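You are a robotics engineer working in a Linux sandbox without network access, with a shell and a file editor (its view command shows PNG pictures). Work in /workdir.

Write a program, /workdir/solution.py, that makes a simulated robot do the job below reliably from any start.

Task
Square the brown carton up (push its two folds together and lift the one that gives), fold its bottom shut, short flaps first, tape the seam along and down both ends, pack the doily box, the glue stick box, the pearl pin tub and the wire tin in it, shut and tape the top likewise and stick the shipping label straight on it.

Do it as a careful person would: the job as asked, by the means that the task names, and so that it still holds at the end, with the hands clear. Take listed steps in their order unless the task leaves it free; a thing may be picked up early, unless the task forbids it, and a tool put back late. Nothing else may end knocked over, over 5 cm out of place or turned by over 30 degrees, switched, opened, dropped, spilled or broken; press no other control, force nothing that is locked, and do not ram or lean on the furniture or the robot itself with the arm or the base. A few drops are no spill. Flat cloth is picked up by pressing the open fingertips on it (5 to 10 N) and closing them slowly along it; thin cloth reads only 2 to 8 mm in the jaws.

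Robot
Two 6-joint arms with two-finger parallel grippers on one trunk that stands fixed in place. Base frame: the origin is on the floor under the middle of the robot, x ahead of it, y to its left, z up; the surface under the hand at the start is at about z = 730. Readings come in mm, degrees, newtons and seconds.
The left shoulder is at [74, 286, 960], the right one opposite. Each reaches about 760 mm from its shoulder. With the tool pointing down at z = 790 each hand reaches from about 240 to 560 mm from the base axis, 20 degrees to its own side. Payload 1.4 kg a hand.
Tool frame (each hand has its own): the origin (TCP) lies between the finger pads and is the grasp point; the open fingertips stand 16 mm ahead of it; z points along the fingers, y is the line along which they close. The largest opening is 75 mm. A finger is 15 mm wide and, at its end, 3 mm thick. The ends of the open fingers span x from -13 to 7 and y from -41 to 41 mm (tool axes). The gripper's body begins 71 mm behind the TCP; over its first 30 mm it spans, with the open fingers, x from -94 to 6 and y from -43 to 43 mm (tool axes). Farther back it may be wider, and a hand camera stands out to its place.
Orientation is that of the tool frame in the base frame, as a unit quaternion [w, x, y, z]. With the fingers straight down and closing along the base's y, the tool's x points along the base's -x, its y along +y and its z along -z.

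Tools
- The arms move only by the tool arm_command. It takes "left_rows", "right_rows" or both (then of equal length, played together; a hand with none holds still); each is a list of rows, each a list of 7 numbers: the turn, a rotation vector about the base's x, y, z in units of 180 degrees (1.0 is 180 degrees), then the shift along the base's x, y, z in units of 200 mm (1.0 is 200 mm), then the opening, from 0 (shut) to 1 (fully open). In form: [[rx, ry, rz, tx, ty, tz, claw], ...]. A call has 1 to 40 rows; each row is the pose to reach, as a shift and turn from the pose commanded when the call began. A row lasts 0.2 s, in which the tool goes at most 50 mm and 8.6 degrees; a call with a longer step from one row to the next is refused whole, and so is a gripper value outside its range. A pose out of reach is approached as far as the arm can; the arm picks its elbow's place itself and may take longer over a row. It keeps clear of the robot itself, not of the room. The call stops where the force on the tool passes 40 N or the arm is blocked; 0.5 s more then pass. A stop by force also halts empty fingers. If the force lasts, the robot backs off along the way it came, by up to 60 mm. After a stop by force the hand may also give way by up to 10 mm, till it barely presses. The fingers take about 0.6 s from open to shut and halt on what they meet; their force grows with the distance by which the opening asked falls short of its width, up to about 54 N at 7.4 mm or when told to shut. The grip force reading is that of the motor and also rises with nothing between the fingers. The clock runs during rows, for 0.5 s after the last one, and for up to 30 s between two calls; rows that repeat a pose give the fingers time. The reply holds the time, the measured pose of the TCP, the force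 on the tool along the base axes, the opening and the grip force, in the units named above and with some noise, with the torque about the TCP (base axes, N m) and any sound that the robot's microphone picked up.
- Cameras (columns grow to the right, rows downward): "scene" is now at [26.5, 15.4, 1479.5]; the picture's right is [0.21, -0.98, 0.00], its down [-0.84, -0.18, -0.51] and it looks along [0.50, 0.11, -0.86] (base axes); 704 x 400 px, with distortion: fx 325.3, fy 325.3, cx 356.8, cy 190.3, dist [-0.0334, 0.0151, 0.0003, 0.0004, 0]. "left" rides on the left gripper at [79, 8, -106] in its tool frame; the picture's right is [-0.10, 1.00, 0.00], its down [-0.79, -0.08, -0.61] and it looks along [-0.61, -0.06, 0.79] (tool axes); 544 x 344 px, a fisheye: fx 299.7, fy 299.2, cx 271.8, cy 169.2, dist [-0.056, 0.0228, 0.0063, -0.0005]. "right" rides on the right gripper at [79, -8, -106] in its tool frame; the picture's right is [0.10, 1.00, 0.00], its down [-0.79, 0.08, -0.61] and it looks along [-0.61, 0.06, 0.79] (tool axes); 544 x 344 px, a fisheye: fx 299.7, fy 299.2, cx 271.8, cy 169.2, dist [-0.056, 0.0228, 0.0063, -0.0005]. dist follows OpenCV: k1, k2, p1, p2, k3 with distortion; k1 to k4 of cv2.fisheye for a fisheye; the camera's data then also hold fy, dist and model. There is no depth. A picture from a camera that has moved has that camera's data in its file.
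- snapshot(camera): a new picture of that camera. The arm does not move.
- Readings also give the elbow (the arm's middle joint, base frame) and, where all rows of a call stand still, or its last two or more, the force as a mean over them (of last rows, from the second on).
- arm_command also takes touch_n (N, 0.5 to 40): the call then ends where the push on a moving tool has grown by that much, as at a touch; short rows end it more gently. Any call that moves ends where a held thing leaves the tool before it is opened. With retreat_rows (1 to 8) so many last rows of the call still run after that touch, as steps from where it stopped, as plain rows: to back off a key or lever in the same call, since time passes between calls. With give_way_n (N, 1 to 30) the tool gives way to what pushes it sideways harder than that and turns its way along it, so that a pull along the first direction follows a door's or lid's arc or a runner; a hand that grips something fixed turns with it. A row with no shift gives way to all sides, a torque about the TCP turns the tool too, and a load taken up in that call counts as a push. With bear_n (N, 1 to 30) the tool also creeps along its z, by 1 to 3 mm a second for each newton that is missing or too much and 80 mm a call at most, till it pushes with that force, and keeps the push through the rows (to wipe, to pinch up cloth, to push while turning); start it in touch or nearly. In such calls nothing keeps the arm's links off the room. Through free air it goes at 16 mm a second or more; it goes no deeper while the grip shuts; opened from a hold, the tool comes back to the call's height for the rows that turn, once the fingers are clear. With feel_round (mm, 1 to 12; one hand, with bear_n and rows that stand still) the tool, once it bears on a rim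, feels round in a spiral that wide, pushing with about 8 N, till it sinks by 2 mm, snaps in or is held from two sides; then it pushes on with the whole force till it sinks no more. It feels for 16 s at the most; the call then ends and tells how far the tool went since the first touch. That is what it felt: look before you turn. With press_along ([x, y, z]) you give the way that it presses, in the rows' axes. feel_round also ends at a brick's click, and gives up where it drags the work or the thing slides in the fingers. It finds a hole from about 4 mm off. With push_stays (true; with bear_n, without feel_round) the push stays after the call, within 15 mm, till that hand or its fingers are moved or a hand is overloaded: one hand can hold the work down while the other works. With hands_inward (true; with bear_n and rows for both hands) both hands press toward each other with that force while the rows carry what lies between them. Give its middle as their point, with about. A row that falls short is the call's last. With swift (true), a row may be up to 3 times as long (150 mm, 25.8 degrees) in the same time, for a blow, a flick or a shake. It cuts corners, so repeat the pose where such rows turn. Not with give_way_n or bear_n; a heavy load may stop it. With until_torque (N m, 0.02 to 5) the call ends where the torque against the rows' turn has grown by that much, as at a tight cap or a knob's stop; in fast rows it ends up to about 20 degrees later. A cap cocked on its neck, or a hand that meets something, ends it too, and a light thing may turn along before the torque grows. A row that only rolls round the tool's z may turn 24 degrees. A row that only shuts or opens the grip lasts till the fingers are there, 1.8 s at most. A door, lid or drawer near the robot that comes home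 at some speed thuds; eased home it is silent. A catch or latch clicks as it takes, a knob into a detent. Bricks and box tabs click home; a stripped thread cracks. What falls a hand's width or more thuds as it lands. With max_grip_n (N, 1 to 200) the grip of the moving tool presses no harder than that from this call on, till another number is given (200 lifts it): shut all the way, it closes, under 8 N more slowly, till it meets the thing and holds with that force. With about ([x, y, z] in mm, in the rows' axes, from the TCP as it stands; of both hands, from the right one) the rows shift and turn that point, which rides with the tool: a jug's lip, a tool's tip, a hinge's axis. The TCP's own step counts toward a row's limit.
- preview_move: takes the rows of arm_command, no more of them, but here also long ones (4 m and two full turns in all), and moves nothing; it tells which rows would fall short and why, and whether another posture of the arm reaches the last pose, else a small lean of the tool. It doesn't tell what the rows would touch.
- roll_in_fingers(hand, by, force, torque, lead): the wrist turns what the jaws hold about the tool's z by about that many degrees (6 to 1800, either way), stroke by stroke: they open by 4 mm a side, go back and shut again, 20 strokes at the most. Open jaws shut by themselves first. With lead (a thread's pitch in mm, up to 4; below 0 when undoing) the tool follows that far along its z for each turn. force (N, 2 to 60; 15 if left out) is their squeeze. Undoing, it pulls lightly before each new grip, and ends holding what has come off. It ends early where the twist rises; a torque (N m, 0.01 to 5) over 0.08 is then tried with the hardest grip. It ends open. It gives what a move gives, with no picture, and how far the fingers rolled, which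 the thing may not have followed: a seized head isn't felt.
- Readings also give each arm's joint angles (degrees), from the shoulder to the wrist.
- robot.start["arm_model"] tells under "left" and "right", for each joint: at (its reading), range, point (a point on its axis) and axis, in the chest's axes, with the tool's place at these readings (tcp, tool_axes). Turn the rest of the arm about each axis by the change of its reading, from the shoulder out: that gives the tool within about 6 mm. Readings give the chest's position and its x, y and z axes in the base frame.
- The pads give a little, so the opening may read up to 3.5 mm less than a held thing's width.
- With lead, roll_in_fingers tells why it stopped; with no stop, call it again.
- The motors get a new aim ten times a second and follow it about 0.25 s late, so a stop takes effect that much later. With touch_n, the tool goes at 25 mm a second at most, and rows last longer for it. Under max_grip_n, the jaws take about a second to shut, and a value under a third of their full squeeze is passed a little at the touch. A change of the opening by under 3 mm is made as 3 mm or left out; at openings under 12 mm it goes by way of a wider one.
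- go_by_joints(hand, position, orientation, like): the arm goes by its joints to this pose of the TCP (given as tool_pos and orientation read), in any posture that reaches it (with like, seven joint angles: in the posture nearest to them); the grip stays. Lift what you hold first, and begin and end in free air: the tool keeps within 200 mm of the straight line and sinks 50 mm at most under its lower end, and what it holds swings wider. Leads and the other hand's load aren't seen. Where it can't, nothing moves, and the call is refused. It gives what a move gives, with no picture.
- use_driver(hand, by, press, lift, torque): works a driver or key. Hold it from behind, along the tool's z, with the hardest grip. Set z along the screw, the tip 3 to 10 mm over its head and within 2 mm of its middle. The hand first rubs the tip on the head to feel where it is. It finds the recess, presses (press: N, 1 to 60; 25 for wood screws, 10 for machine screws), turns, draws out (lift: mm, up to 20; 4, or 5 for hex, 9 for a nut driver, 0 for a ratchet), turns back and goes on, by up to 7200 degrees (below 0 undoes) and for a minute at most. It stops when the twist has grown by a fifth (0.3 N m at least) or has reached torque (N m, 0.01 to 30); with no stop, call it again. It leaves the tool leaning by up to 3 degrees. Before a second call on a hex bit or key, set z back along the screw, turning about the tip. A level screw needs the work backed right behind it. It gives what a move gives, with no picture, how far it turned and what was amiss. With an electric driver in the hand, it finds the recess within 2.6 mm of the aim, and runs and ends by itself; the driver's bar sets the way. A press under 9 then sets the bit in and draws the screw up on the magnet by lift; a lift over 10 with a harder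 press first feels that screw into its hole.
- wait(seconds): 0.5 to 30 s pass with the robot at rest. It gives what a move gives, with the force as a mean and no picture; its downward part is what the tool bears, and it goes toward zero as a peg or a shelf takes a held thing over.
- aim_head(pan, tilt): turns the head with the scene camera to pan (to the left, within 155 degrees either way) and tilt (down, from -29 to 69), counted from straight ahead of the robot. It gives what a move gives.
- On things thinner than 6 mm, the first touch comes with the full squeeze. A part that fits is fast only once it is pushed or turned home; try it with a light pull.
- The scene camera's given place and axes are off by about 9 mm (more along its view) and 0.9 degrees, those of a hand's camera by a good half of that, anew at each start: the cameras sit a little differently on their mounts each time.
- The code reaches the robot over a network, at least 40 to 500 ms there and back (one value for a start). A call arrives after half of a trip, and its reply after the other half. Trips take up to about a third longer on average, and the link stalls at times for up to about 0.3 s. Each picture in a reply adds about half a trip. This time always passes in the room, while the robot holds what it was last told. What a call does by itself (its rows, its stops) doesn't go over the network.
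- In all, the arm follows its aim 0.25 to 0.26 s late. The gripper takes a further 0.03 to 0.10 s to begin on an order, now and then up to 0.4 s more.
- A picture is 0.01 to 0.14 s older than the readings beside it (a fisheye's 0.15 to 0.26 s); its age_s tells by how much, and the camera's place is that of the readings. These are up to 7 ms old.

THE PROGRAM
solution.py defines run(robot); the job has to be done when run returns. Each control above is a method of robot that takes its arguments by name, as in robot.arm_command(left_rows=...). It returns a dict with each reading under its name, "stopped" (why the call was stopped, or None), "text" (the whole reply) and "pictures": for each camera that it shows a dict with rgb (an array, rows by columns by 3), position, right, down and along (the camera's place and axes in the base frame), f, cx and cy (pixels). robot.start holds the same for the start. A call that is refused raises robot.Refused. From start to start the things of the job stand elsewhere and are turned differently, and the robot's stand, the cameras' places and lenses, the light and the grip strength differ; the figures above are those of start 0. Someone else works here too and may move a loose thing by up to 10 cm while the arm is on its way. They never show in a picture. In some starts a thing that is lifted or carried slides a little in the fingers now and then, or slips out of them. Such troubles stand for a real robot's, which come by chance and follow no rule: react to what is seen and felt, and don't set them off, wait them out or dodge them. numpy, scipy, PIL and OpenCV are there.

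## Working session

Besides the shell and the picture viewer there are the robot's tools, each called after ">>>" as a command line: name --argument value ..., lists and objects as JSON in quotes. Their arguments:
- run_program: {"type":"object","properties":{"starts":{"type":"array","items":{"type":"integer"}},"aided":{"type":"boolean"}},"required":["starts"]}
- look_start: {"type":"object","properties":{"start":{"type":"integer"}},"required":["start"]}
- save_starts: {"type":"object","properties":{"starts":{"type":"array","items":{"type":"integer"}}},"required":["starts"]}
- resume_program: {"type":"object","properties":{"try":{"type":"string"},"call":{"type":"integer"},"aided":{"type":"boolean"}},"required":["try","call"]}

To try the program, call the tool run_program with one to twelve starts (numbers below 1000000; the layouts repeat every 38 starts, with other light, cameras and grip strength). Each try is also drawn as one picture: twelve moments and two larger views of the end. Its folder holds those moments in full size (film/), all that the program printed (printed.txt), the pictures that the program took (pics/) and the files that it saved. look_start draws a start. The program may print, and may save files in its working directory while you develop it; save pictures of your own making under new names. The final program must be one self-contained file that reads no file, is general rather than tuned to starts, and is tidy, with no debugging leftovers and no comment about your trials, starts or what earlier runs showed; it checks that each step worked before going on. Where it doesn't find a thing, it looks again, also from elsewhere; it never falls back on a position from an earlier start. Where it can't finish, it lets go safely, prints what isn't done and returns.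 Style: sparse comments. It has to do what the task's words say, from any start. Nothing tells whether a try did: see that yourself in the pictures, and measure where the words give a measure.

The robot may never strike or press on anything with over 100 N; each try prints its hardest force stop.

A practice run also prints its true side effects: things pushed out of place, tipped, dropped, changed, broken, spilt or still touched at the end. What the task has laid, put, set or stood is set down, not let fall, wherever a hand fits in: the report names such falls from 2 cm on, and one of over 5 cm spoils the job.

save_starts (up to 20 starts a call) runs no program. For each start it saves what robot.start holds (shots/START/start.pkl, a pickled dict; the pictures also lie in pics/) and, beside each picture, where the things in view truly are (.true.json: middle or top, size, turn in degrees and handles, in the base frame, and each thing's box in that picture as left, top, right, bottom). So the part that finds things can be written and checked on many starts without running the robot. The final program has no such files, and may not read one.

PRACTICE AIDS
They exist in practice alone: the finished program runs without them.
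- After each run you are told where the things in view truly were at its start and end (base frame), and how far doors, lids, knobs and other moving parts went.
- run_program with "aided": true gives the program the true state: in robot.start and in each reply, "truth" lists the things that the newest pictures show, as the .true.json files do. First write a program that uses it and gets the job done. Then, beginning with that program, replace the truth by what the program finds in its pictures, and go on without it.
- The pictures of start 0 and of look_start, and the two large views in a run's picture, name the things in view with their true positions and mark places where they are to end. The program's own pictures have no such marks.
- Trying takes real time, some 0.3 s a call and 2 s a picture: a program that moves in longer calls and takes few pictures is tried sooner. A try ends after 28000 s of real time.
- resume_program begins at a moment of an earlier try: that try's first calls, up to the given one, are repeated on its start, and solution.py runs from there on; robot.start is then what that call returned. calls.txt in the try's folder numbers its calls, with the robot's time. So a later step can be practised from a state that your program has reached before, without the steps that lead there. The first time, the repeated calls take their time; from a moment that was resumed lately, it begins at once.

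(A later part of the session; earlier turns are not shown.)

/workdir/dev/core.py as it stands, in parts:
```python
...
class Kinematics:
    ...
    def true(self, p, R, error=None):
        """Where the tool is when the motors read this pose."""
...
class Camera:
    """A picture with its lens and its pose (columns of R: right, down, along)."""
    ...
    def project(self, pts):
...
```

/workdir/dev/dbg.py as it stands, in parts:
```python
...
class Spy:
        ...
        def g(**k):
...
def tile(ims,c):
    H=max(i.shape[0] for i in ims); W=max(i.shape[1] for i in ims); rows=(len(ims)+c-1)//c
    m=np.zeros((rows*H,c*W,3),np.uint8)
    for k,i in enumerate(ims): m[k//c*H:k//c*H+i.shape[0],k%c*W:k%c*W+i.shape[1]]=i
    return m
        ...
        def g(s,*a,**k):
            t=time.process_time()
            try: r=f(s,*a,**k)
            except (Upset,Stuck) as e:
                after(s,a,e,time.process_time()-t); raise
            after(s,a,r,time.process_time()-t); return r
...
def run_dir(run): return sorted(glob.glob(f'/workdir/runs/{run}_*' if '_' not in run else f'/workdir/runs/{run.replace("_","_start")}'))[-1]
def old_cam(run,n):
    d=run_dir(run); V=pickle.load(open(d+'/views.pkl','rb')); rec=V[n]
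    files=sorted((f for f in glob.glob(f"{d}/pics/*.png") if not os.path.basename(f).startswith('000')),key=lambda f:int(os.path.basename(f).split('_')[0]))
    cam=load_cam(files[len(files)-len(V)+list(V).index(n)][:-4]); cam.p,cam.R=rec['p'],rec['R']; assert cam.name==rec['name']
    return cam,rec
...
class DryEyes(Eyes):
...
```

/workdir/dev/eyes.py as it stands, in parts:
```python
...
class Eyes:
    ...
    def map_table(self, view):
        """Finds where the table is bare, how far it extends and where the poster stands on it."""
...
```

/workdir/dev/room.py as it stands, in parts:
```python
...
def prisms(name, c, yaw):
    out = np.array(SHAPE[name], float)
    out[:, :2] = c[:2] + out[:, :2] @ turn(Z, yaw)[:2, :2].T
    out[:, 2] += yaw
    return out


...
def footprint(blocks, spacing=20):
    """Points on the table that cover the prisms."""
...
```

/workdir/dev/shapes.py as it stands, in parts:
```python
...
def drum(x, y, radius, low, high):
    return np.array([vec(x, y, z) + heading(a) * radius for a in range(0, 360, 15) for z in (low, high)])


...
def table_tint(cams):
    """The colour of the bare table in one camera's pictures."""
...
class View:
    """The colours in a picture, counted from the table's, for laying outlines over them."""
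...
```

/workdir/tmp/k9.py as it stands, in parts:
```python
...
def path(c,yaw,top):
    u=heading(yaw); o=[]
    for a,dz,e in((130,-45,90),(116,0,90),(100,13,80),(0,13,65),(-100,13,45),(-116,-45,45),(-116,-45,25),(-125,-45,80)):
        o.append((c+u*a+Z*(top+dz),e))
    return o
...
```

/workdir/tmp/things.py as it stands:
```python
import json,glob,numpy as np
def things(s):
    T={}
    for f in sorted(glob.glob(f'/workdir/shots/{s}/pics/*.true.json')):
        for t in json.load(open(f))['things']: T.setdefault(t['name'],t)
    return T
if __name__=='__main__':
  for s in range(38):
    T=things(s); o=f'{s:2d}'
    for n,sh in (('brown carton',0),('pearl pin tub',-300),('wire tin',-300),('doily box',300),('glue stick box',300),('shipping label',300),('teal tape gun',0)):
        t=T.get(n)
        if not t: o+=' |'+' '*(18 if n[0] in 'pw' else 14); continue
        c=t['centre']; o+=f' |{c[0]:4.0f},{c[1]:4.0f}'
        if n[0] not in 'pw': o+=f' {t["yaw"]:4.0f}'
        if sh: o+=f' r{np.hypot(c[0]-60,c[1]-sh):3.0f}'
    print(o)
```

```bash
cd /workdir/dev; python - <<'E'
from dbg import *
V=pickle.load(open(run_dir('093')+'/views.pkl','rb')); print({n:v['name'] for n,v in V.items()})
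ims=[]
import shutil; shutil.copy(run_dir('091')+'/ck_9.pkl',run_dir('093')+'/ck_9.pkl')
for n,v in V.items():
    cam,rec=old_cam('093',n); im=np.ascontiguousarray(cam.rgb[...,::-1])
    if cam.name=='right':
        im=cv2.resize(im,None,fx=2,fy=2,interpolation=cv2.INTER_CUBIC)
        for q in cam.project(drum(789.7,-325.6,25.5,730,756)): cv2.circle(im,tuple(int(a) for a in q*2+.5),1,(0,0,255),-1)
        ims.append(im[::-1,::-1][180:560,300:800])
    else: ims.append(cv2.resize(im[50:145,400:525],None,fx=4,fy=4,interpolation=cv2.INTER_CUBIC))
cv2.imwrite('/workdir/tmp/a.png',tile(ims,3))
E
```

```text
{267: 'right', 268: 'scene', 271: 'right', 274: 'right', 277: 'right', 280: 'right'}
```

View /workdir/tmp/a.png

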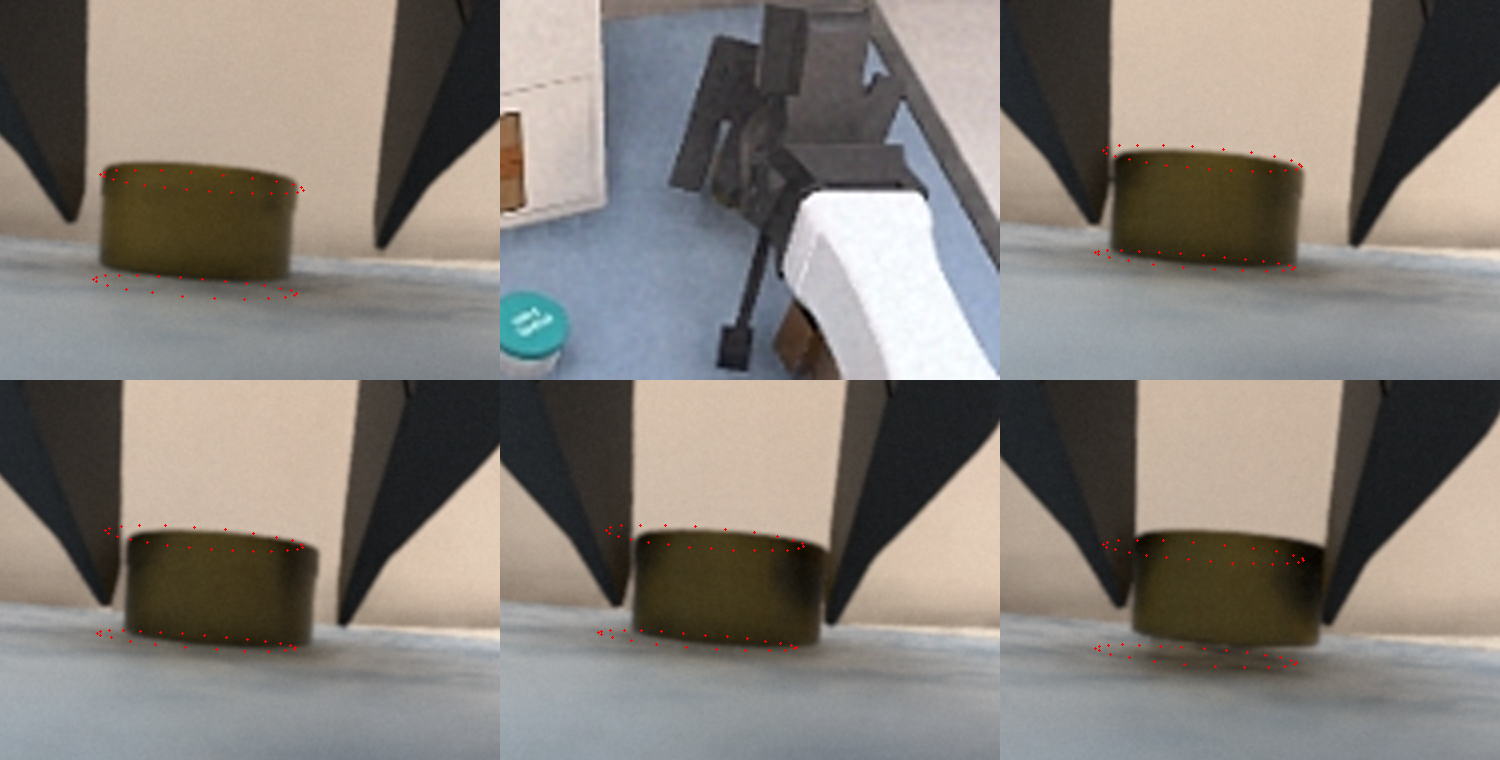

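```bash
cd /workdir; cat tmp/t_poster.py; python - <<'E'
import json,glob
for s in range(38):
    T={}
    for f in glob.glob(f'/workdir/shots/{s}/pics/*.true.json'):
        d=json.load(open(f)); d=d if isinstance(d,list) else d.get('things',d)
        for t in d: T[t['name']]=t
    if s<1: print(T.get('leaflet'))
    l=T.get('leaflet'); g=T.get('teal tape gun')
    print(s,l and (l['centre'],l['yaw']),g and (g['centre'][:2],g['yaw']),end=' | ' if s%2==0 else '\n')
E
```

```text
import sys; sys.path.insert(0,'/workdir/dev'); sys.path.insert(0,'/workdir/tmp')
from dbg import *
from things import things
def start_eyes(s):
    st=pickle.load(open(f'/workdir/shots/{s}/start.pkl','rb')); cam=Camera(st['pictures']['scene'],'scene'); T=things(s)
    view=View(cam,table_tint([cam])); e=DryEyes(None); e.map_table(view)
    w,x=view.locate(FLAT,e.on_table); off=(vec(*T['brown carton']['centre'][:2],0)-vec(*x[:2],0)) if 'brown carton' in T else 0*Z
    if POSTER in e.places: e.places[POSTER]=e.places[POSTER][0]+off,e.places[POSTER][1]
    for n,k in TRUTH_NAME.items():
        if k in T: e.places[n]=vec(*T[k]['centre'][:2],730),T[k]['yaw']
    return e,off,T
if __name__=='__main__':
  for s in range(38):
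    e,off,T=start_eyes(s); p=e.places.get(POSTER); o=f'{s:2d} off {off[:2]} '
    if p:
        B=prisms(POSTER,*p); o+=f'poster {p[0][:2]} {p[1]:.0f} gaps '
        for name,c in (('bench',BENCH),('half',HALFWAY),('finish',FINISH)): o+=f'{name} {gaps(footprint(prisms(CARTON,c,YAW)),B).min():.0f} '
        o+=f'flat {gaps(footprint(squaring_zone(*SQUARING,58)),B).min():.0f}'
    o+=f" | label gap {gaps(footprint(prisms(LABEL,*e.places[LABEL])),turning_zone(76)).min():.0f} {gaps(footprint(prisms(LABEL,*e.places[LABEL])),squaring_zone(*SQUARING,76)).min():.0f}" if LABEL in e.places else ''
    o+=f" gun {gaps(footprint(prisms(GUN,*e.places[GUN])),squaring_zone(*SQUARING,58)).min():.0f}"
    print(o)
None
0 None ([451.0, -472.0], 24.0) | 1 None ([507.0, -485.0], 21.0)
2 None ([497.0, -400.0], 16.0) | 3 None ([215.0, -301.0], -24.0)
4 None ([474.0, -450.0], 20.0) | 5 None ([436.0, -485.0], 21.0)
6 None ([497.0, -482.0], 16.0) | 7 None ([436.0, -485.0], 21.0)
8 None ([430.0, -409.0], 22.0) | 9 None ([436.0, -485.0], 21.0)
10 None ([485.0, -448.0], 21.0) | 11 None ([436.0, -415.0], 21.0)
12 None ([435.0, -413.0], 18.0) | 13 None None
14 None ([216.0, -301.0], -22.0) | 15 None ([436.0, -399.0], 25.0)
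16 None ([507.0, -414.0], 17.0) | 17 None ([426.0, -393.0], 20.0)
18 None None | 19 None ([439.0, -407.0], 23.0)
20 None ([431.0, -415.0], 19.0) | 21 None ([471.0, -450.0], 21.0)
22 None ([436.0, -485.0], 21.0) | 23 None None
24 None ([444.0, -456.0], 17.0) | 25 None ([542.0, -521.0], 21.0)
26 None ([513.0, -411.0], 22.0) | 27 None ([471.0, -450.0], 21.0)
28 None ([449.0, -402.0], 19.0) | 29 None ([406.0, -374.0], 28.0)
30 None None | 31 None ([436.0, -415.0], 21.0)
32 None ([440.0, -343.0], 15.0) | 33 None ([436.0, -485.0], 21.0)
34 None ([411.0, -377.0], 25.0) | 35 None ([538.0, -452.0], 23.0)
36 None ([436.0, -415.0], 21.0) | 37 None ([507.0, -485.0], 21.0)
```

```bash
cd /workdir; cat > tmp/t_poster2.py <<'E'
import sys; sys.path.insert(0,'/workdir/dev'); sys.path.insert(0,'/workdir/tmp')
from dbg import *
ims=[]
for s in map(int,sys.argv[1:]):
    st=pickle.load(open(f'/workdir/shots/{s}/start.pkl','rb')); cam=Camera(st['pictures']['scene'],'scene')
    view=View(cam,table_tint([cam])); e=DryEyes(None); e.map_table(view)
    im=np.ascontiguousarray(cam.rgb[...,::-1])
    if POSTER in e.places:
        for q in cam.project(footprint(prisms(POSTER,*e.places[POSTER])[:1],25)): cv2.circle(im,tuple(int(a) for a in q),1,(0,0,255),-1)
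    cs,_=cv2.findContours(e.extent.astype(np.uint8),cv2.RETR_EXTERNAL,cv2.CHAIN_APPROX_NONE)
    for c in cs:
        for q in cam.project(GRID[c[::3,0,1],c[::3,0,0]]): cv2.circle(im,tuple(int(a) for a in q),1,(0,160,0),-1)
    im=im[:290,110:640].copy(); cv2.putText(im,str(s),(3,18),0,0.7,(0,0,255),2); ims.append(im)
cv2.imwrite('/workdir/tmp/a.png',tile(ims,3))
E
python tmp/t_poster2.py 0 1 2 3 4 5 6 16 25 26 35 37
```

```text
(no output)
```

View /workdir/tmp/a.png

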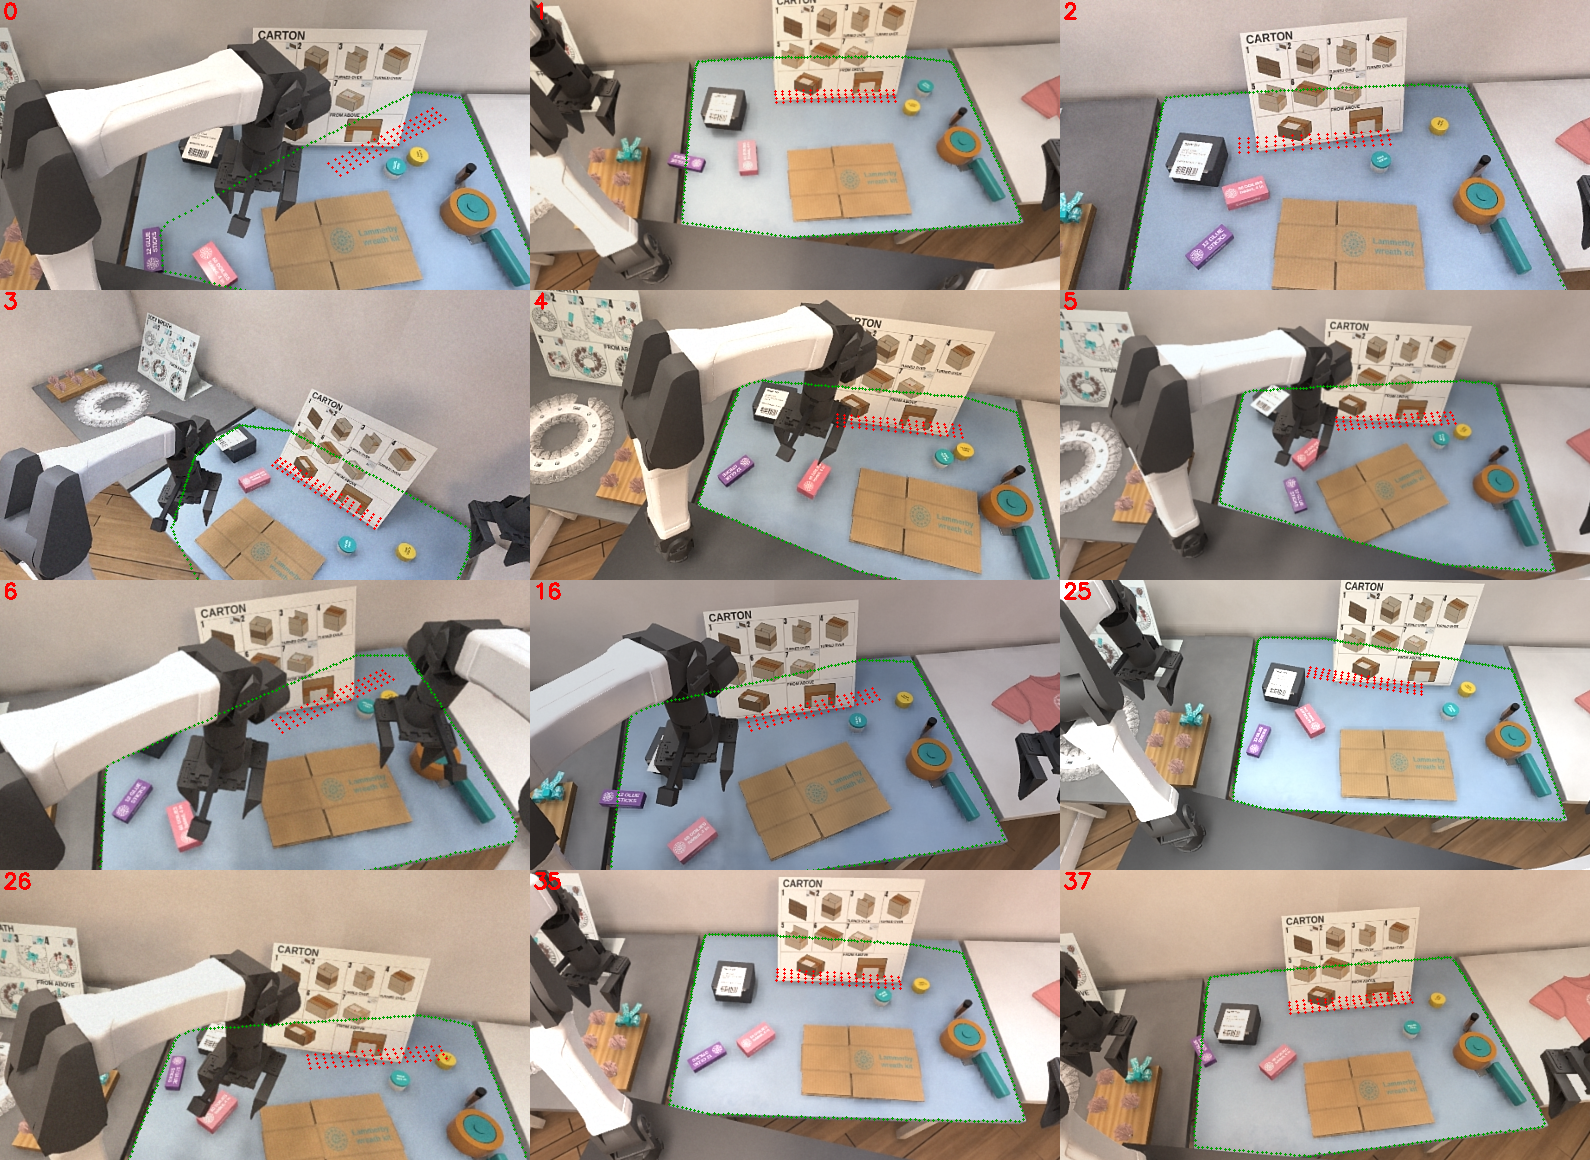

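```bash
cd /workdir/dev; wc -l *.py; cat core.py
```

```text
   405 core.py
   224 dbg.py
   184 eyes.py
    16 hm.py
   294 job.py
   248 main.py
    23 montage.py
    24 overlay.py
   243 pack.py
    74 room.py
    13 see.py
   205 shapes.py
    15 t_kin.py
     6 t_views.py
   147 tape.py
    31 truecam.py
   138 vision.py
  2290 total
import math
import re
from functools import partial
from itertools import product
import numpy as np
import cv2
from scipy.spatial.transform import Rotation as Rot

TABLE = 730.0
X, Y, Z = np.eye(3)
HANDS = ('left', 'right')
STIFFNESS = np.array([270.0, 310, 270, 15.5, 12.2, 9.3])  # N m per radian
FLEX = np.array([0, 0.12, 0.05, 0.5, 0.75, 1.0])  # degrees per N m that the motors don't read
WORKPLACE = np.array([380.0, -50, TABLE])


TRACE = []  # dev


def trace(*a):  # dev
    TRACE and TRACE[0](*a)  # dev


class Upset(Exception):
    """A step went otherwise than planned and may be tried again."""


class Stuck(Exception):
    """The job can't go on."""


def vec(*a):
    return np.array(a, float)


def unit(v):
    return np.asarray(v, float) / np.linalg.norm(v)


def cross(a, b):
    return vec(a[1] * b[2] - a[2] * b[1], a[2] * b[0] - a[0] * b[2], a[0] * b[1] - a[1] * b[0])


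def turn(axis, deg):
    return spin(unit(axis) * deg)


def rotvec(R):
    return Rot.from_matrix(R).as_rotvec()


def angle(R):
    return math.degrees(np.linalg.norm(rotvec(R)))


def spin(degrees):
    return cv2.Rodrigues(np.radians(degrees))[0]


def heading(deg):
    return vec(math.cos(math.radians(deg)), math.sin(math.radians(deg)), 0)


def bearing(v):
    return math.degrees(math.atan2(v[1], v[0]))


def wrap(deg, period=360.0):
    return (deg + period / 2) % period - period / 2


def frame(z, y):
    """Tool axes with the fingers along z, closing as nearly as possible along y."""
    z = unit(z)
    y = unit(y - z * np.dot(y, z))
    return np.column_stack([cross(y, z), y, z])


def down(yaw=0.0, pitch=0.0, roll=0.0):
    """Fingers down, swung forward by pitch and to the left by roll, the whole turned by yaw."""
    return turn(Z, yaw) @ turn(Y, -pitch) @ turn(X, roll) @ np.diag([-1.0, 1.0, -1.0])


class Kinematics:
    """Closed-form joint angles of one arm, with the lengths taken from the robot's arm model."""

    def __init__(self, model, chest):
        pt = np.array(model['point']) + chest
        ax = np.array(model['axis'])
        tool = np.array(model['tool_axes'])
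        self.sign = np.sign(ax[0][2])
        self.base = vec(pt[0][0], pt[0][1], pt[1][2])
        self.lead = np.linalg.norm((pt[1] - self.base)[:2])
        self.upper = np.linalg.norm(pt[3] - pt[1])
        self.fore = np.linalg.norm(pt[4] - pt[3])
        wrist = pt[6] + ax[6] * np.dot(pt[5] - pt[6], ax[6])
        self.link = np.linalg.norm(wrist - pt[4])
        self.wrist = tool @ (wrist - np.array(model['tcp']) - chest)
        used = [0, 1, 3, 4, 5, 6]
        self.range = np.array(model['range'])[used]
        self.zero = np.zeros(6)
        self.zero = np.array(model['at'])[used] - self.solve(np.array(model['tcp']) + chest, tool.T)[0]
        self.error = np.zeros(12)  # joint offsets, then shift and turn of the arm's base
        self.load = 0.0, np.zeros(3)  # weight in the hand, and its place in the tool's frame

    def solve(self, p, R):
        """Joint angles and the places of shoulder, elbow, wrist pitch and wrist yaw; None if out of reach."""
        w = p + R @ self.wrist
        e = unit((w - self.base) * [1, 1, 0])
        n = cross(Z, e)
        z = R[:, 2]
        d = unit(z - n * np.dot(z, n))
        j4 = w - self.link * d
        s = self.base + self.lead * e
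        r, h = np.dot(j4 - s, e), j4[2] - s[2]
        span = math.hypot(r, h)
        if not abs(self.upper - self.fore) + 1 < span < self.upper + self.fore:
            return None, None
        up = math.atan2(h, r) + math.acos((self.upper ** 2 + span ** 2 - self.fore ** 2) / (2 * self.upper * span))
        elbow = s + self.upper * (math.cos(up) * e + math.sin(up) * Z)
        fore = math.atan2(j4[2] - elbow[2], np.dot(j4 - elbow, e))
        dip = math.atan2(d[2], np.dot(d, e))
        a5 = cross(d, n)
        q = np.degrees([self.sign * math.atan2(e[1], e[0]), -up, up - fore, fore - dip,
                        -self.sign * math.asin(np.dot(z, n)),
                        -self.sign * math.atan2(np.dot(a5, R[:, 1]), np.dot(a5, R[:, 0]))])
        return wrap(q + self.zero), np.array([s, elbow, j4, w])

    def forward(self, q):
        """Tool pose at these joint angles, with each joint's axis and a point on it."""
        q = q - self.zero
        e = heading(self.sign * q[0])
        n = cross(Z, e)
        s = self.base + self.lead * e
        elbow = s + self.upper * turn(n, q[1]) @ e
        j4 = elbow + self.fore * turn(n, q[1] + q[2]) @ e
        d = turn(n, q[1] + q[2] + q[3]) @ e
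        w = j4 + self.link * d
        a5 = cross(d, n)
        z = turn(a5, -self.sign * q[4]) @ d
        x = turn(z, self.sign * q[5]) @ a5
        R = np.column_stack([x, cross(z, x), z])
        axes = np.array([self.sign * Z, n, n, n, -self.sign * a5, self.sign * z])
        return w - R @ self.wrist, R, axes, np.array([self.base, s, elbow, j4, w, w])

    def levers(self, q, at):
        """Motion of a point on the tool for each joint's turn (mm per radian)."""
        _, _, axes, points = self.forward(q)
        return np.cross(axes, at - points)

    def torque(self, q, weight, at):
        p, R = self.forward(q)[:2]
        return self.levers(q, p + R @ at) @ Z * -weight / 1000

    def droop(self, q):
        return FLEX * (self.torque(q, 8.0, vec(-25, 0, -95)) + self.torque(q, *self.load))

    def true(self, p, R, error=None):
        """Where the tool is when the motors read this pose."""
        error = self.error if error is None else error
        q = self.solve(p, R)[0]
        if q is not None:
            p, R = self.forward(q + self.droop(q) + error[:6])[:2]
        T = spin(error[9:])
        return WORKPLACE + T @ (p - WORKPLACE) + error[6:9], T @ R

    def read(self, p, R):
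        """What the motors have to be told for the tool to come to this pose."""
        T = spin(self.error[9:]).T
        p, R = WORKPLACE + T @ (p - WORKPLACE - self.error[6:9]), T @ R
        q = self.solve(p, R)[0]
        if q is None:
            return p, R
        q = q - self.error[:6]
        return self.forward(q - self.droop(q) - np.degrees(self.torque(q, *self.load) / STIFFNESS))[:2]

    def within(self, p, R):
        """The place, drawn back if it lies a little beyond the stretched arm."""
        out = unit((p - self.base) * [1, 1, 0])
        return next((p - out * back for back in range(16) if self.solve(*self.read(p - out * (back - 1), R))[0] is not None), p)

    def pressing(self, p, R, force, at=None):
        """The pose to command so that the soft joints push with this force while the tool is at (p, R)."""
        q = self.solve(p, R)[0]
        if q is None:
            return p, R
        torque = self.levers(q, p if at is None else at) @ force / 1000
        return self.forward(q + np.degrees(torque / STIFFNESS) + FLEX * torque)[:2]

    def margin(self, p, R):
        """Degrees left to the nearest joint stop (negative: not reachable)."""
        q = self.solve(*self.read(p, R))[0]
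        if q is None:
            return -99.0
        return float(np.minimum(q - self.range[:, 0], self.range[:, 1] - q).min())


class Camera:
    """A picture with its lens and its pose (columns of R: right, down, along)."""

    def __init__(self, pic, name=None):
        self.name = name
        self.rgb = np.asarray(pic['rgb'])
        self.p = np.array(pic['position'], float)
        self.R = Rot.from_matrix(np.column_stack([pic['right'], pic['down'], pic['along']])).as_matrix()
        self.given = self.p, self.R
        self.K = np.array([[pic['f'], 0, pic['cx']], [0, pic.get('fy', pic['f']), pic['cy']], [0, 0, 1.0]])
        self.dist = np.array(pic.get('dist', np.zeros(5)), float)
        self.fisheye = pic.get('model') == 'fisheye'

    def project(self, pts):
        pts = np.asarray(pts, float)
        c = (pts.reshape(-1, 3) - self.p) @ self.R
        k = self.dist
        if self.fisheye:
            r = np.hypot(c[:, 0], c[:, 1]) + 1e-9
            t = np.minimum(np.arctan2(r, c[:, 2]), 1.5)
            xy = c[:, :2] * (t * np.polyval([k[3], k[2], k[1], k[0], 1], t * t) / r)[:, None]
        else:
            x, y = (c[:, :2] / np.maximum(c[:, 2:], 1.0)).T
            s = x * x + y * y
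            g = 1 + k[0] * s + k[1] * s * s + k[4] * s ** 3
            xy = np.column_stack([x * g + 2 * k[2] * x * y + k[3] * (s + 2 * x * x),
                                  y * g + k[2] * (s + 2 * y * y) + 2 * k[3] * x * y])
        return (xy * self.K.diagonal()[:2] + self.K[:2, 2]).reshape(pts.shape[:-1] + (2,))

    def rays(self, px):
        px = np.asarray(px, float)
        if self.fisheye:
            xy = (px.reshape(-1, 2) - self.K[:2, 2]) / self.K.diagonal()[:2]
            r = np.linalg.norm(xy, axis=1) + 1e-9
            t = r.copy()
            for _ in range(12):
                t = r / np.polyval([*self.dist[3::-1], 1], t * t)
            d = np.column_stack([xy * (np.sin(t) / r)[:, None], np.cos(t)])
        else:
            xy = cv2.undistortPoints(px.reshape(-1, 1, 2), self.K, self.dist).reshape(-1, 2)
            d = np.column_stack([xy, np.ones(len(xy))])
            d /= np.linalg.norm(d, axis=1)[:, None]
        return (d @ self.R.T).reshape(px.shape[:-1] + (3,))

    def on_plane(self, px, z):
        d = self.rays(px)
        return self.p + d * ((z - self.p[2]) / d[..., 2])[..., None]


def blend(a, b, t):
    return a[0] + (b[0] - a[0]) * t, Rot.from_rotvec(rotvec(b[1] @ a[1].T) * t).as_matrix() @ a[1]


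def nearest(path, pose):
    """The pose on a path that is closest to the given one."""
    poses = [blend(a, b, t) for a, b in zip(path, path[1:]) for t in np.linspace(0, 1, 21)]
    return min(poses, key=lambda q: np.sum((q[0] - pose[0]) ** 2) + angle(q[1] @ pose[1].T) ** 2)


class Rig:
    """Both arms, driven by absolute poses (p, R) with the opening in mm."""

    def __init__(self, robot):
        self.robot = robot
        self.state = robot.start
        self.heard = ''
        chest = np.array(robot.start['chest position'])
        self.kin = {h: Kinematics(robot.start['arm_model'][h], chest) for h in HANDS}
        self.order = {h: self.reading(h) for h in HANDS}
        self.aim = {h: self.pose(h) for h in HANDS}
        self.jaws = {h: 75.0 if self.opening(h) > 70 else self.opening(h) for h in HANDS}
        self.lens_error = {name: np.zeros(6) for name in ('scene', *HANDS)}
        self.mount = {}
        for h in HANDS:
            cam, (p, R) = Camera(robot.start['pictures'][h], h), self.reading(h)
            self.mount[h] = R.T @ (cam.p - p), R.T @ cam.R

    def reading(self, h):
        w, x, y, z = self.state[h + '_orientation']
        return np.array(self.state[h + '_tool_pos']), Rot.from_quat([x, y, z, w]).as_matrix()

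    def pose(self, h):
        return self.kin[h].true(*self.reading(h))

    def opening(self, h):
        return self.state[h + '_opening']

    def force(self, h):
        return np.array(self.state.get(h + '_mean force', self.state[h + '_ft_force']))

    def snap(self, name):
        if name in HANDS:
            self.wait(0.5)
        cam = Camera(self.robot.snapshot(camera=name)['pictures'][name], name)
        cam.p, cam.R = self.viewpoint(cam, self.lens_error[name])
        return cam

    def viewpoint(self, cam, lens_error, arm_error=None):
        """Where a picture was truly taken from."""
        p, R = cam.given
        if cam.name in HANDS:
            at, turned = self.mount[cam.name]
            p, R = self.kin[cam.name].true(p - R @ turned.T @ at, R @ turned.T, arm_error)
            p, R = p + R @ at, R @ turned
        return p + R @ lens_error[:3], R @ spin(lens_error[3:])

    def wait(self, seconds):
        self.state = self.robot.wait(seconds=seconds)

    def play(self, tracks, carrying=False, **options):
        """tracks: hand -> one (p, R, opening) a row. Returns whether it ended at a touch that was asked for."""
        count = len(next(iter(tracks.values())))
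        first = stops = 0
        while first < count:
            rows, orders = {}, {}
            for h, track in tracks.items():
                p0, R0 = last = self.order[h]
                orders[h] = []
                for p, R, jaws in track[first:first + 40]:
                    goal = self.kin[h].read(self.kin[h].within(p, R), R)
                    size = max(np.linalg.norm(goal[0] - last[0]) / 49.5, angle(goal[1] @ last[1].T) / 8.5)
                    last = blend(last, goal, 1 / size) if size > 1 else goal
                    orders[h].append((*last, jaws))
                rows[h + '_rows'] = [[*map(float, rotvec(R @ R0.T) / math.pi), *map(float, (p - p0) / 200),
                                      float(np.clip(jaws / 75, 0, 1))] for p, R, jaws in orders[h]]
            self.state = self.robot.arm_command(**rows, **options)
            self.heard += str(self.state.get('heard', ''))
            why = self.state['stopped']
            row = re.search(r'row (\d+)', why or '')
            played = min(int(row[1]), 40) if row else 40
            for h, track in tracks.items():
                done = [(*self.aim[h], self.jaws[h])] + track[first:first + played]
                told = [self.order[h]] + orders[h][:played]
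                self.aim[h], self.jaws[h], self.order[h] = done[-1][:2], done[-1][2], told[-1][:2]
                if any(key.startswith(h + ' hand out of reach') for key in self.state):
                    self.aim[h], self.order[h] = self.pose(h), self.reading(h)
                    why = why or 'out of reach'
                elif why and 'now the measured one' in why and (h + ' hand' in why or len(tracks) == 1):
                    self.aim[h], self.order[h] = self.pose(h), self.reading(h)
                elif why:
                    self.aim[h], self.order[h] = nearest(done[-4:], self.pose(h)), nearest(told[-4:], self.reading(h))
            if not why:
                first += 40
            elif 'as much as was asked' in why:
                return True
            elif 'held thing left' in why and not carrying and stops < 6:
                rest = {h: track[min(first + played, count) - 1:] for h, track in tracks.items()}
                lead = self.rows_to({h: track[:1] for h, track in rest.items()}, 20.0, 6.0)
                tracks = {h: lead[h] + rest[h][1:] for h in rest}
                first, count, stops = 0, len(next(iter(tracks.values()))), stops + 1
            else:
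                raise Upset(why)
        return False

    def rows_to(self, paths, step, spin):
        tracks = {h: [] for h in paths}
        last = {h: (*self.aim[h], self.jaws[h]) for h in paths}
        for points in zip(*paths.values()):
            goal = {h: (np.array(w[0], float), w[1], w[2] if len(w) > 2 else last[h][2]) for h, w in zip(paths, points)}
            n = max(max(np.linalg.norm(goal[h][0] - last[h][0]) / step, angle(goal[h][1] @ last[h][1].T) / spin)
                    for h in paths)
            n = max(1, math.ceil(n - 1e-6))
            for h in paths:
                tracks[h] += [(*blend(last[h], goal[h], k / n), last[h][2] + (goal[h][2] - last[h][2]) * k / n)
                              for k in range(1, n + 1)]
            last = goal
        return tracks

    def follow(self, paths, step=30.0, spin=7.0, **options):
        """paths: hand -> waypoints (p, R[, opening]); the hands pass their waypoints together."""
        return self.play(self.rows_to(paths, step, spin), **options)

    def move(self, h, p=None, R=None, jaws=None, **options):
        goal = (self.aim[h][0] if p is None else p, self.aim[h][1] if R is None else R,
                self.jaws[h] if jaws is None else jaws)
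        return self.follow({h: [goal]}, **options)

    def eased(self, h, p, R, margin=14):
        """The pose, with the fingers swung away from the shoulder as far as the joints need it."""
        kin = self.kin[h]
        out = unit((p - kin.base) * [1, 1, 0])
        for back in range(0, 200, 15):
            at = p - out * back
            best = max((turn(cross(out, Z), deg) @ R for deg in range(0, 46, 5)), key=lambda R: min(kin.margin(at, R), margin))
            if kin.margin(at, best) > 2:
                return at, best
        return p, R

    def rise(self, h, height, aside=(0, 0, 0), **options):
        """Straight up at first, then eased."""
        p, R = self.aim[h]
        return self.follow({h: [(p + Z * min(height, 30), R), self.eased(h, p + Z * height + aside, R)]}, **options)

    def shift(self, h, by, **options):
        return self.move(h, self.aim[h][0] + by, **options)

    def lag(self, h):
        """What to add to a goal so that the joints' friction leaves the tool on it."""
        return np.clip(self.aim[h][0] - self.pose(h)[0], -10, 10) * 0.7

    def settle(self, h, p, **options):
        """Makes up for what the joints' friction has left of the way to p."""
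        miss = np.clip(p - self.pose(h)[0], -9, 9)
        if np.abs(miss).max() > 2:
            self.shift(h, miss * 0.9, **options)

    def grip(self, h, jaws, force=200):
        return self.play({h: [(*self.aim[h], jaws)] * 2}, max_grip_n=force)
```

```bash
cd /workdir/dev; cat room.py vision.py
```

```text
from core import *

LENGTH, WIDTH, HEIGHT, FLAP, BOARD = 200.0, 140.0, 91.0, 70.5, 3.5
SHORT_HEIGHT, FLOOR = 84.0, 7.0
TALL, LOW = 161.5, 92.75  # the upper long hinges, with the lower flaps open and shut
DOILIES, GLUE, TUB, TIN = 'doily box', 'glue stick box', 'pearl pin tub', 'wire tin'
GUN, LABEL, POSTER = 'tape gun', 'shipping label', 'poster'
FLAT, TUBE, CARTON = 'flat carton', 'lying carton', 'carton'
SIZE = {DOILIES: (105, 54, 32), GLUE: (108, 40, 22), TUB: (52, 52, 35), TIN: (51, 51, 26)}
ROUND = (TUB, TIN)

# Upright prisms in each thing's own frame: middle x and y, turn, length, width, corner radius, height.
SHAPE = {name: [(0, 0, 0, l, w, w / 2 * (name in ROUND), h)] for name, (l, w, h) in SIZE.items()}
SHAPE[GUN] = [(-89, -17, 0, 128, 24, 0, 48), (36.5, 10, 0, 105, 105, 52, 58), (110, -33, -30, 96, 40, 10, 56)]
SHAPE[LABEL] = [(0, 26, 0, 120, 118, 0, 75), (0, 0, 0, 76, 114, 0, 76)]
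SHAPE[FLAT] = [(70, 0, 0, 347, 232, 0, 10)]
SHAPE[TUBE] = [(10, 0, 0, 230, 232, 0, 147)]
SHAPE[CARTON] = [(0, 0, 0, 207, 147, 0, 165)]
SHAPE[POSTER] = [(25 + 40 * k, 0, 0, 50, 420, 0, 70 + 70 * k) for k in range(4)]


def axes(yaw):
    return heading(yaw), heading(yaw + 90)


def tilted(a, b, deg):
    return a * math.cos(math.radians(deg)) + b * math.sin(math.radians(deg))


def prisms(name, c, yaw):
    out = np.array(SHAPE[name], float)
    out[:, :2] = c[:2] + out[:, :2] @ turn(Z, yaw)[:2, :2].T
    out[:, 2] += yaw
    return out


def gaps(points, blocks):
    """Distance of each point from the nearest prism."""
    x, y = (points[..., None, :2] - blocks[:, :2]).T
    cos, sin = (f(np.radians(blocks[:, 2])) for f in (np.cos, np.sin))
    a = np.abs(x.T * cos + y.T * sin) - blocks[:, 3] / 2 + blocks[:, 5]
    b = np.abs(y.T * cos - x.T * sin) - blocks[:, 4] / 2 + blocks[:, 5]
    aside = np.hypot(np.maximum(a, 0), np.maximum(b, 0)) + np.minimum(np.maximum(a, b), 0) - blocks[:, 5]
    return np.maximum(aside, points[..., 2:] - TABLE - blocks[:, 6]).min(-1)


def footprint(blocks, spacing=20):
    """Points on the table that cover the prisms."""
    out = []
    for x, y, yaw, length, width, radius, _ in blocks:
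        a, b = np.meshgrid(*(np.linspace(-s / 2, s / 2, int(s / spacing) + 2) for s in (length, width)))
        u, v = axes(yaw)
        pts = vec(x, y, TABLE) + a.reshape(-1, 1) * u + b.reshape(-1, 1) * v
        out.append(pts[gaps(pts, np.array([[x, y, yaw, length, width, radius, 1]])) < 4])
    return np.vstack(out)


def hand_balls(jaws):
    """The hand as spheres (x, y, z, radius) in the tool's frame; the fingertips come first."""
    finger = ((5.5, 14.5, 1.5), (-6.5, 14.5, 1.5), (3, 0, 4), (-20, 0, 4), (0, -22, 7), (-38, -22, 7),
              (-4, -48, 11), (-45, -48, 11), (-84, -52, 11))
    balls = [(x, s * (jaws / 2 + r), z, r) for x, z, r in finger for s in (-1, 1)]
    balls += [(x, y, -71, 11) for x in (-84, -44, -4) for y in (-33, 0, 33)]
    balls += [(79, 0, -119, 17), (40, 0, -117, 8)] + [(-44, 0, z, 34) for z in (-120, -165, -210)]
    return np.array(balls, float)


def clearance(p, R, jaws, blocks):
    """Room between the hand and the prisms, the robot's own stand and (but for the fingertips) the table."""
    balls = hand_balls(jaws)
    at = p + balls[:, :3] @ R.T
    room = np.minimum(gaps(at, blocks), np.maximum(at[:, 0] - 160, at[:, 2] - 862))
    room[8:] = np.minimum(room[8:], at[8:, 2] - TABLE)
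    return float((room - balls[:, 3]).min())
from room import *


def carton(centre, R, skew=90.0, upper=(0, 0, 0, 0), lower=(0, 0, 0, 0)):
    """The panels as (middle, half sides). R: length, width, tube axis; flaps: left, right, near, far."""
    u, v, w = R.T
    side = tilted(u, v, skew)
    out = tilted(u, v, skew - 90)
    walls = ((-u * LENGTH / 2, -out, side, WIDTH, SHORT_HEIGHT), (u * LENGTH / 2, out, side, WIDTH, SHORT_HEIGHT),
             (-side * WIDTH / 2, -v, u, LENGTH, HEIGHT), (side * WIDTH / 2, v, u, LENGTH, HEIGHT))
    panels = []
    for k, (at, normal, along, length, height) in enumerate(walls):
        middle = centre + at + normal * BOARD / 2
        panels.append([middle, along * (length / 2 + 0.7), w * (height / 2 + 2.5), normal * BOARD / 2])
        for end, angles in ((w, upper), (-w, lower)):
            d = tilted(end, -normal, angles[k])
            panels.append([middle + end * height / 2 + d * (FLAP + 2.5) / 2, along * (length / 2 - 2.8),
                           d * (FLAP - 2.5) / 2, tilted(normal, end, angles[k]) * BOARD / 2])
    return np.array(panels)


def lying(c, yaw, skew):
    """The tube on its front wall, whose middle is at c."""
    u, v = axes(yaw)
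    return carton(c + Z * BOARD + tilted(u, Z, skew) * WIDTH / 2, np.column_stack([u, Z, -v]), skew)


def upright(c, yaw, skew, level, flaps):
    """The carton with its upper hinges at this level."""
    lower = [0 if level == TALL else 90] * 4
    return carton(c + Z * (level - HEIGHT / 2), turn(Z, yaw), skew, flaps, lower)


def tipped(c, yaw, skew):
    """The carton on a long wall, with its shut end away from the robot."""
    u, v = axes(yaw)
    return carton(c + Z * (WIDTH / 2 + BOARD), np.column_stack([u, Z, -v]), skew, lower=[90] * 4)


def corners(panels):
    signs = np.array([(1, a, b, c) for a in (-1, 1) for b in (-1, 1) for c in (-1, 1)])
    return (signs @ panels).reshape(-1, 3)


def chroma(rgb):
    level = np.log(np.asarray(rgb, np.float32) + 6)
    return np.stack([level[..., 0] - level[..., 1], level[..., 2] - level[..., 1]], -1)


def hits(solids, origin, rays):
    """Distance along each ray to each box (inf for a miss)."""
    inverse = np.linalg.inv(solids[:, 1:])
    o = np.einsum('kj,kji->ki', origin - solids[:, 0], inverse)
    d = np.einsum('nj,kji->nki', rays, inverse) + 1e-12
    a, b = (-1 - o) / d, (1 - o) / d
    enter, leave = np.minimum(a, b).max(2), np.maximum(a, b).min(2)
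    return np.where((enter < leave) & (enter > 0), enter, np.inf)


def outline(cam, solids, spacing):
    """Points on the outline of the boxes: their box, place on it, pixel and outward normal."""
    index, local, along = [], [], []
    for k, solid in enumerate(solids):
        for axis in range(3):
            count = int(2 * np.linalg.norm(solid[1 + axis]) / spacing)
            for a, b in ((-1, -1), (-1, 1), (1, -1), (1, 1)):
                for t in (np.arange(count) + 0.5) / max(count, 1) * 2 - 1:
                    index.append(k)
                    local.append([1, *np.roll([t, a, b], axis)])
                    along.append(unit(solid[1 + axis]))
    index, local = np.array(index), np.array(local)
    pts = np.einsum('ni,nij->nj', local, solids[index])
    px = cam.project(pts)
    tangent = cam.project(pts + np.array(along)) - px
    normal = tangent[:, ::-1] * [1, -1] / (np.linalg.norm(tangent, axis=1)[:, None] + 1e-9)
    size = vec(*cam.rgb.shape[1::-1])
    seen = ((pts - cam.p) @ cam.R[:, 2] > 30) & (px > 4).all(1) & (px < size - 5).all(1)
    index, local, px, normal = index[seen], local[seen], px[seen], normal[seen]
    if not len(px):
        return index, local, px, normal
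    free = {s: np.all([np.isinf(hits(solids, cam.p, cam.rays(px + normal * s * d))).all(1) for d in (0.05, 3)], 0) for s in (1, -1)}
    keep = free[1] ^ free[-1]
    return index[keep], local[keep], px[keep], (normal * np.where(free[1], 1, -1)[:, None])[keep]


def find_edges(cam, px, normal, reach):
    """How far along each normal the thing's colour gives way to the table's, and whether it does."""
    d = np.arange(-reach - 4, reach + 4.01, 0.5)
    at = (px[:, None] + normal[:, None] * d[:, None]).astype(np.float32)
    f = cv2.remap(cam.warmth, at[..., 0], at[..., 1], cv2.INTER_LINEAR, borderValue=0.5)
    total = np.cumsum(np.clip(f, -0.1, 1.1), 1)
    n = f.shape[1] - 16
    inside, outside = (total[:, 5:5 + n] - total[:, 0:n]) / 5, (total[:, 15:15 + n] - total[:, 10:10 + n]) / 5
    score = np.where((inside > 0.68) & (outside < 0.28), inside - outside + 1 - 0.3 * np.abs(d[8:-8]) / reach, 0)
    best = score.argmax(1)
    rows = np.arange(len(px))
    window = f[rows[:, None], best[:, None] + np.arange(1, 16)]
    hi, lo = inside[rows, best][:, None], outside[rows, best][:, None]
    share = np.clip((window - lo) / np.maximum(hi - lo, 0.1), 0, 1)
    return d[best + 8] + (share.sum(1) - 7.5) * 0.5, score[rows, best] > 0


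def fit(cams, model, x, prior, reaches=(24, 12, 6, 3, 3), spacing=8.0):
    """model(x) gives the boxes and each camera's pose; prior(x) further residuals. Returns x and the share of good edges."""
    x = np.array(x, float)

    def place(x):
        solids, poses = model(x)
        for cam, (p, R) in zip(cams, poses):
            cam.p, cam.R = p, R
        return solids

    for reach in reaches:
        solids, marks, count = place(x), [], 0
        for cam in cams:
            index, local, px, normal = outline(cam, solids, spacing)
            count += len(px)
            if len(px):
                d, ok = find_edges(cam, px, normal, reach)
                marks.append((cam, index[ok], local[ok], (px + normal * d[:, None])[ok], normal[ok]))

        def residual(x):
            solids = place(x)
            return np.concatenate([((cam.project(np.einsum('ni,nij->nj', local, solids[index])) - px) * normal).sum(1)
                                   for cam, index, local, px, normal in marks] + [prior(x)])

        r = residual(x)
        n = len(r) - len(prior(x))
        J = np.column_stack([(residual(x + 0.01 * e) - r) / 0.01 for e in np.eye(len(x))])
        step = np.zeros(len(x))
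        for scale in np.geomspace(reach, max(0.6, reach / 6), 6):
            w = np.ones(len(r))
            w[:n] = 0.25 / (1 + ((r + J @ step)[:n] / scale) ** 2) ** 2
            step = -np.linalg.solve(J.T @ (J * w[:, None]) + 1e-9 * np.eye(len(x)), J.T @ (r * w))
        x += step
    r = residual(x)[:n]
    fit.last = marks, r, np.linalg.inv(J.T @ (J * w[:, None]) + 1e-9 * np.eye(len(x)))
    return x, np.sum(np.abs(r) < 1.5) / max(count, 1)
```

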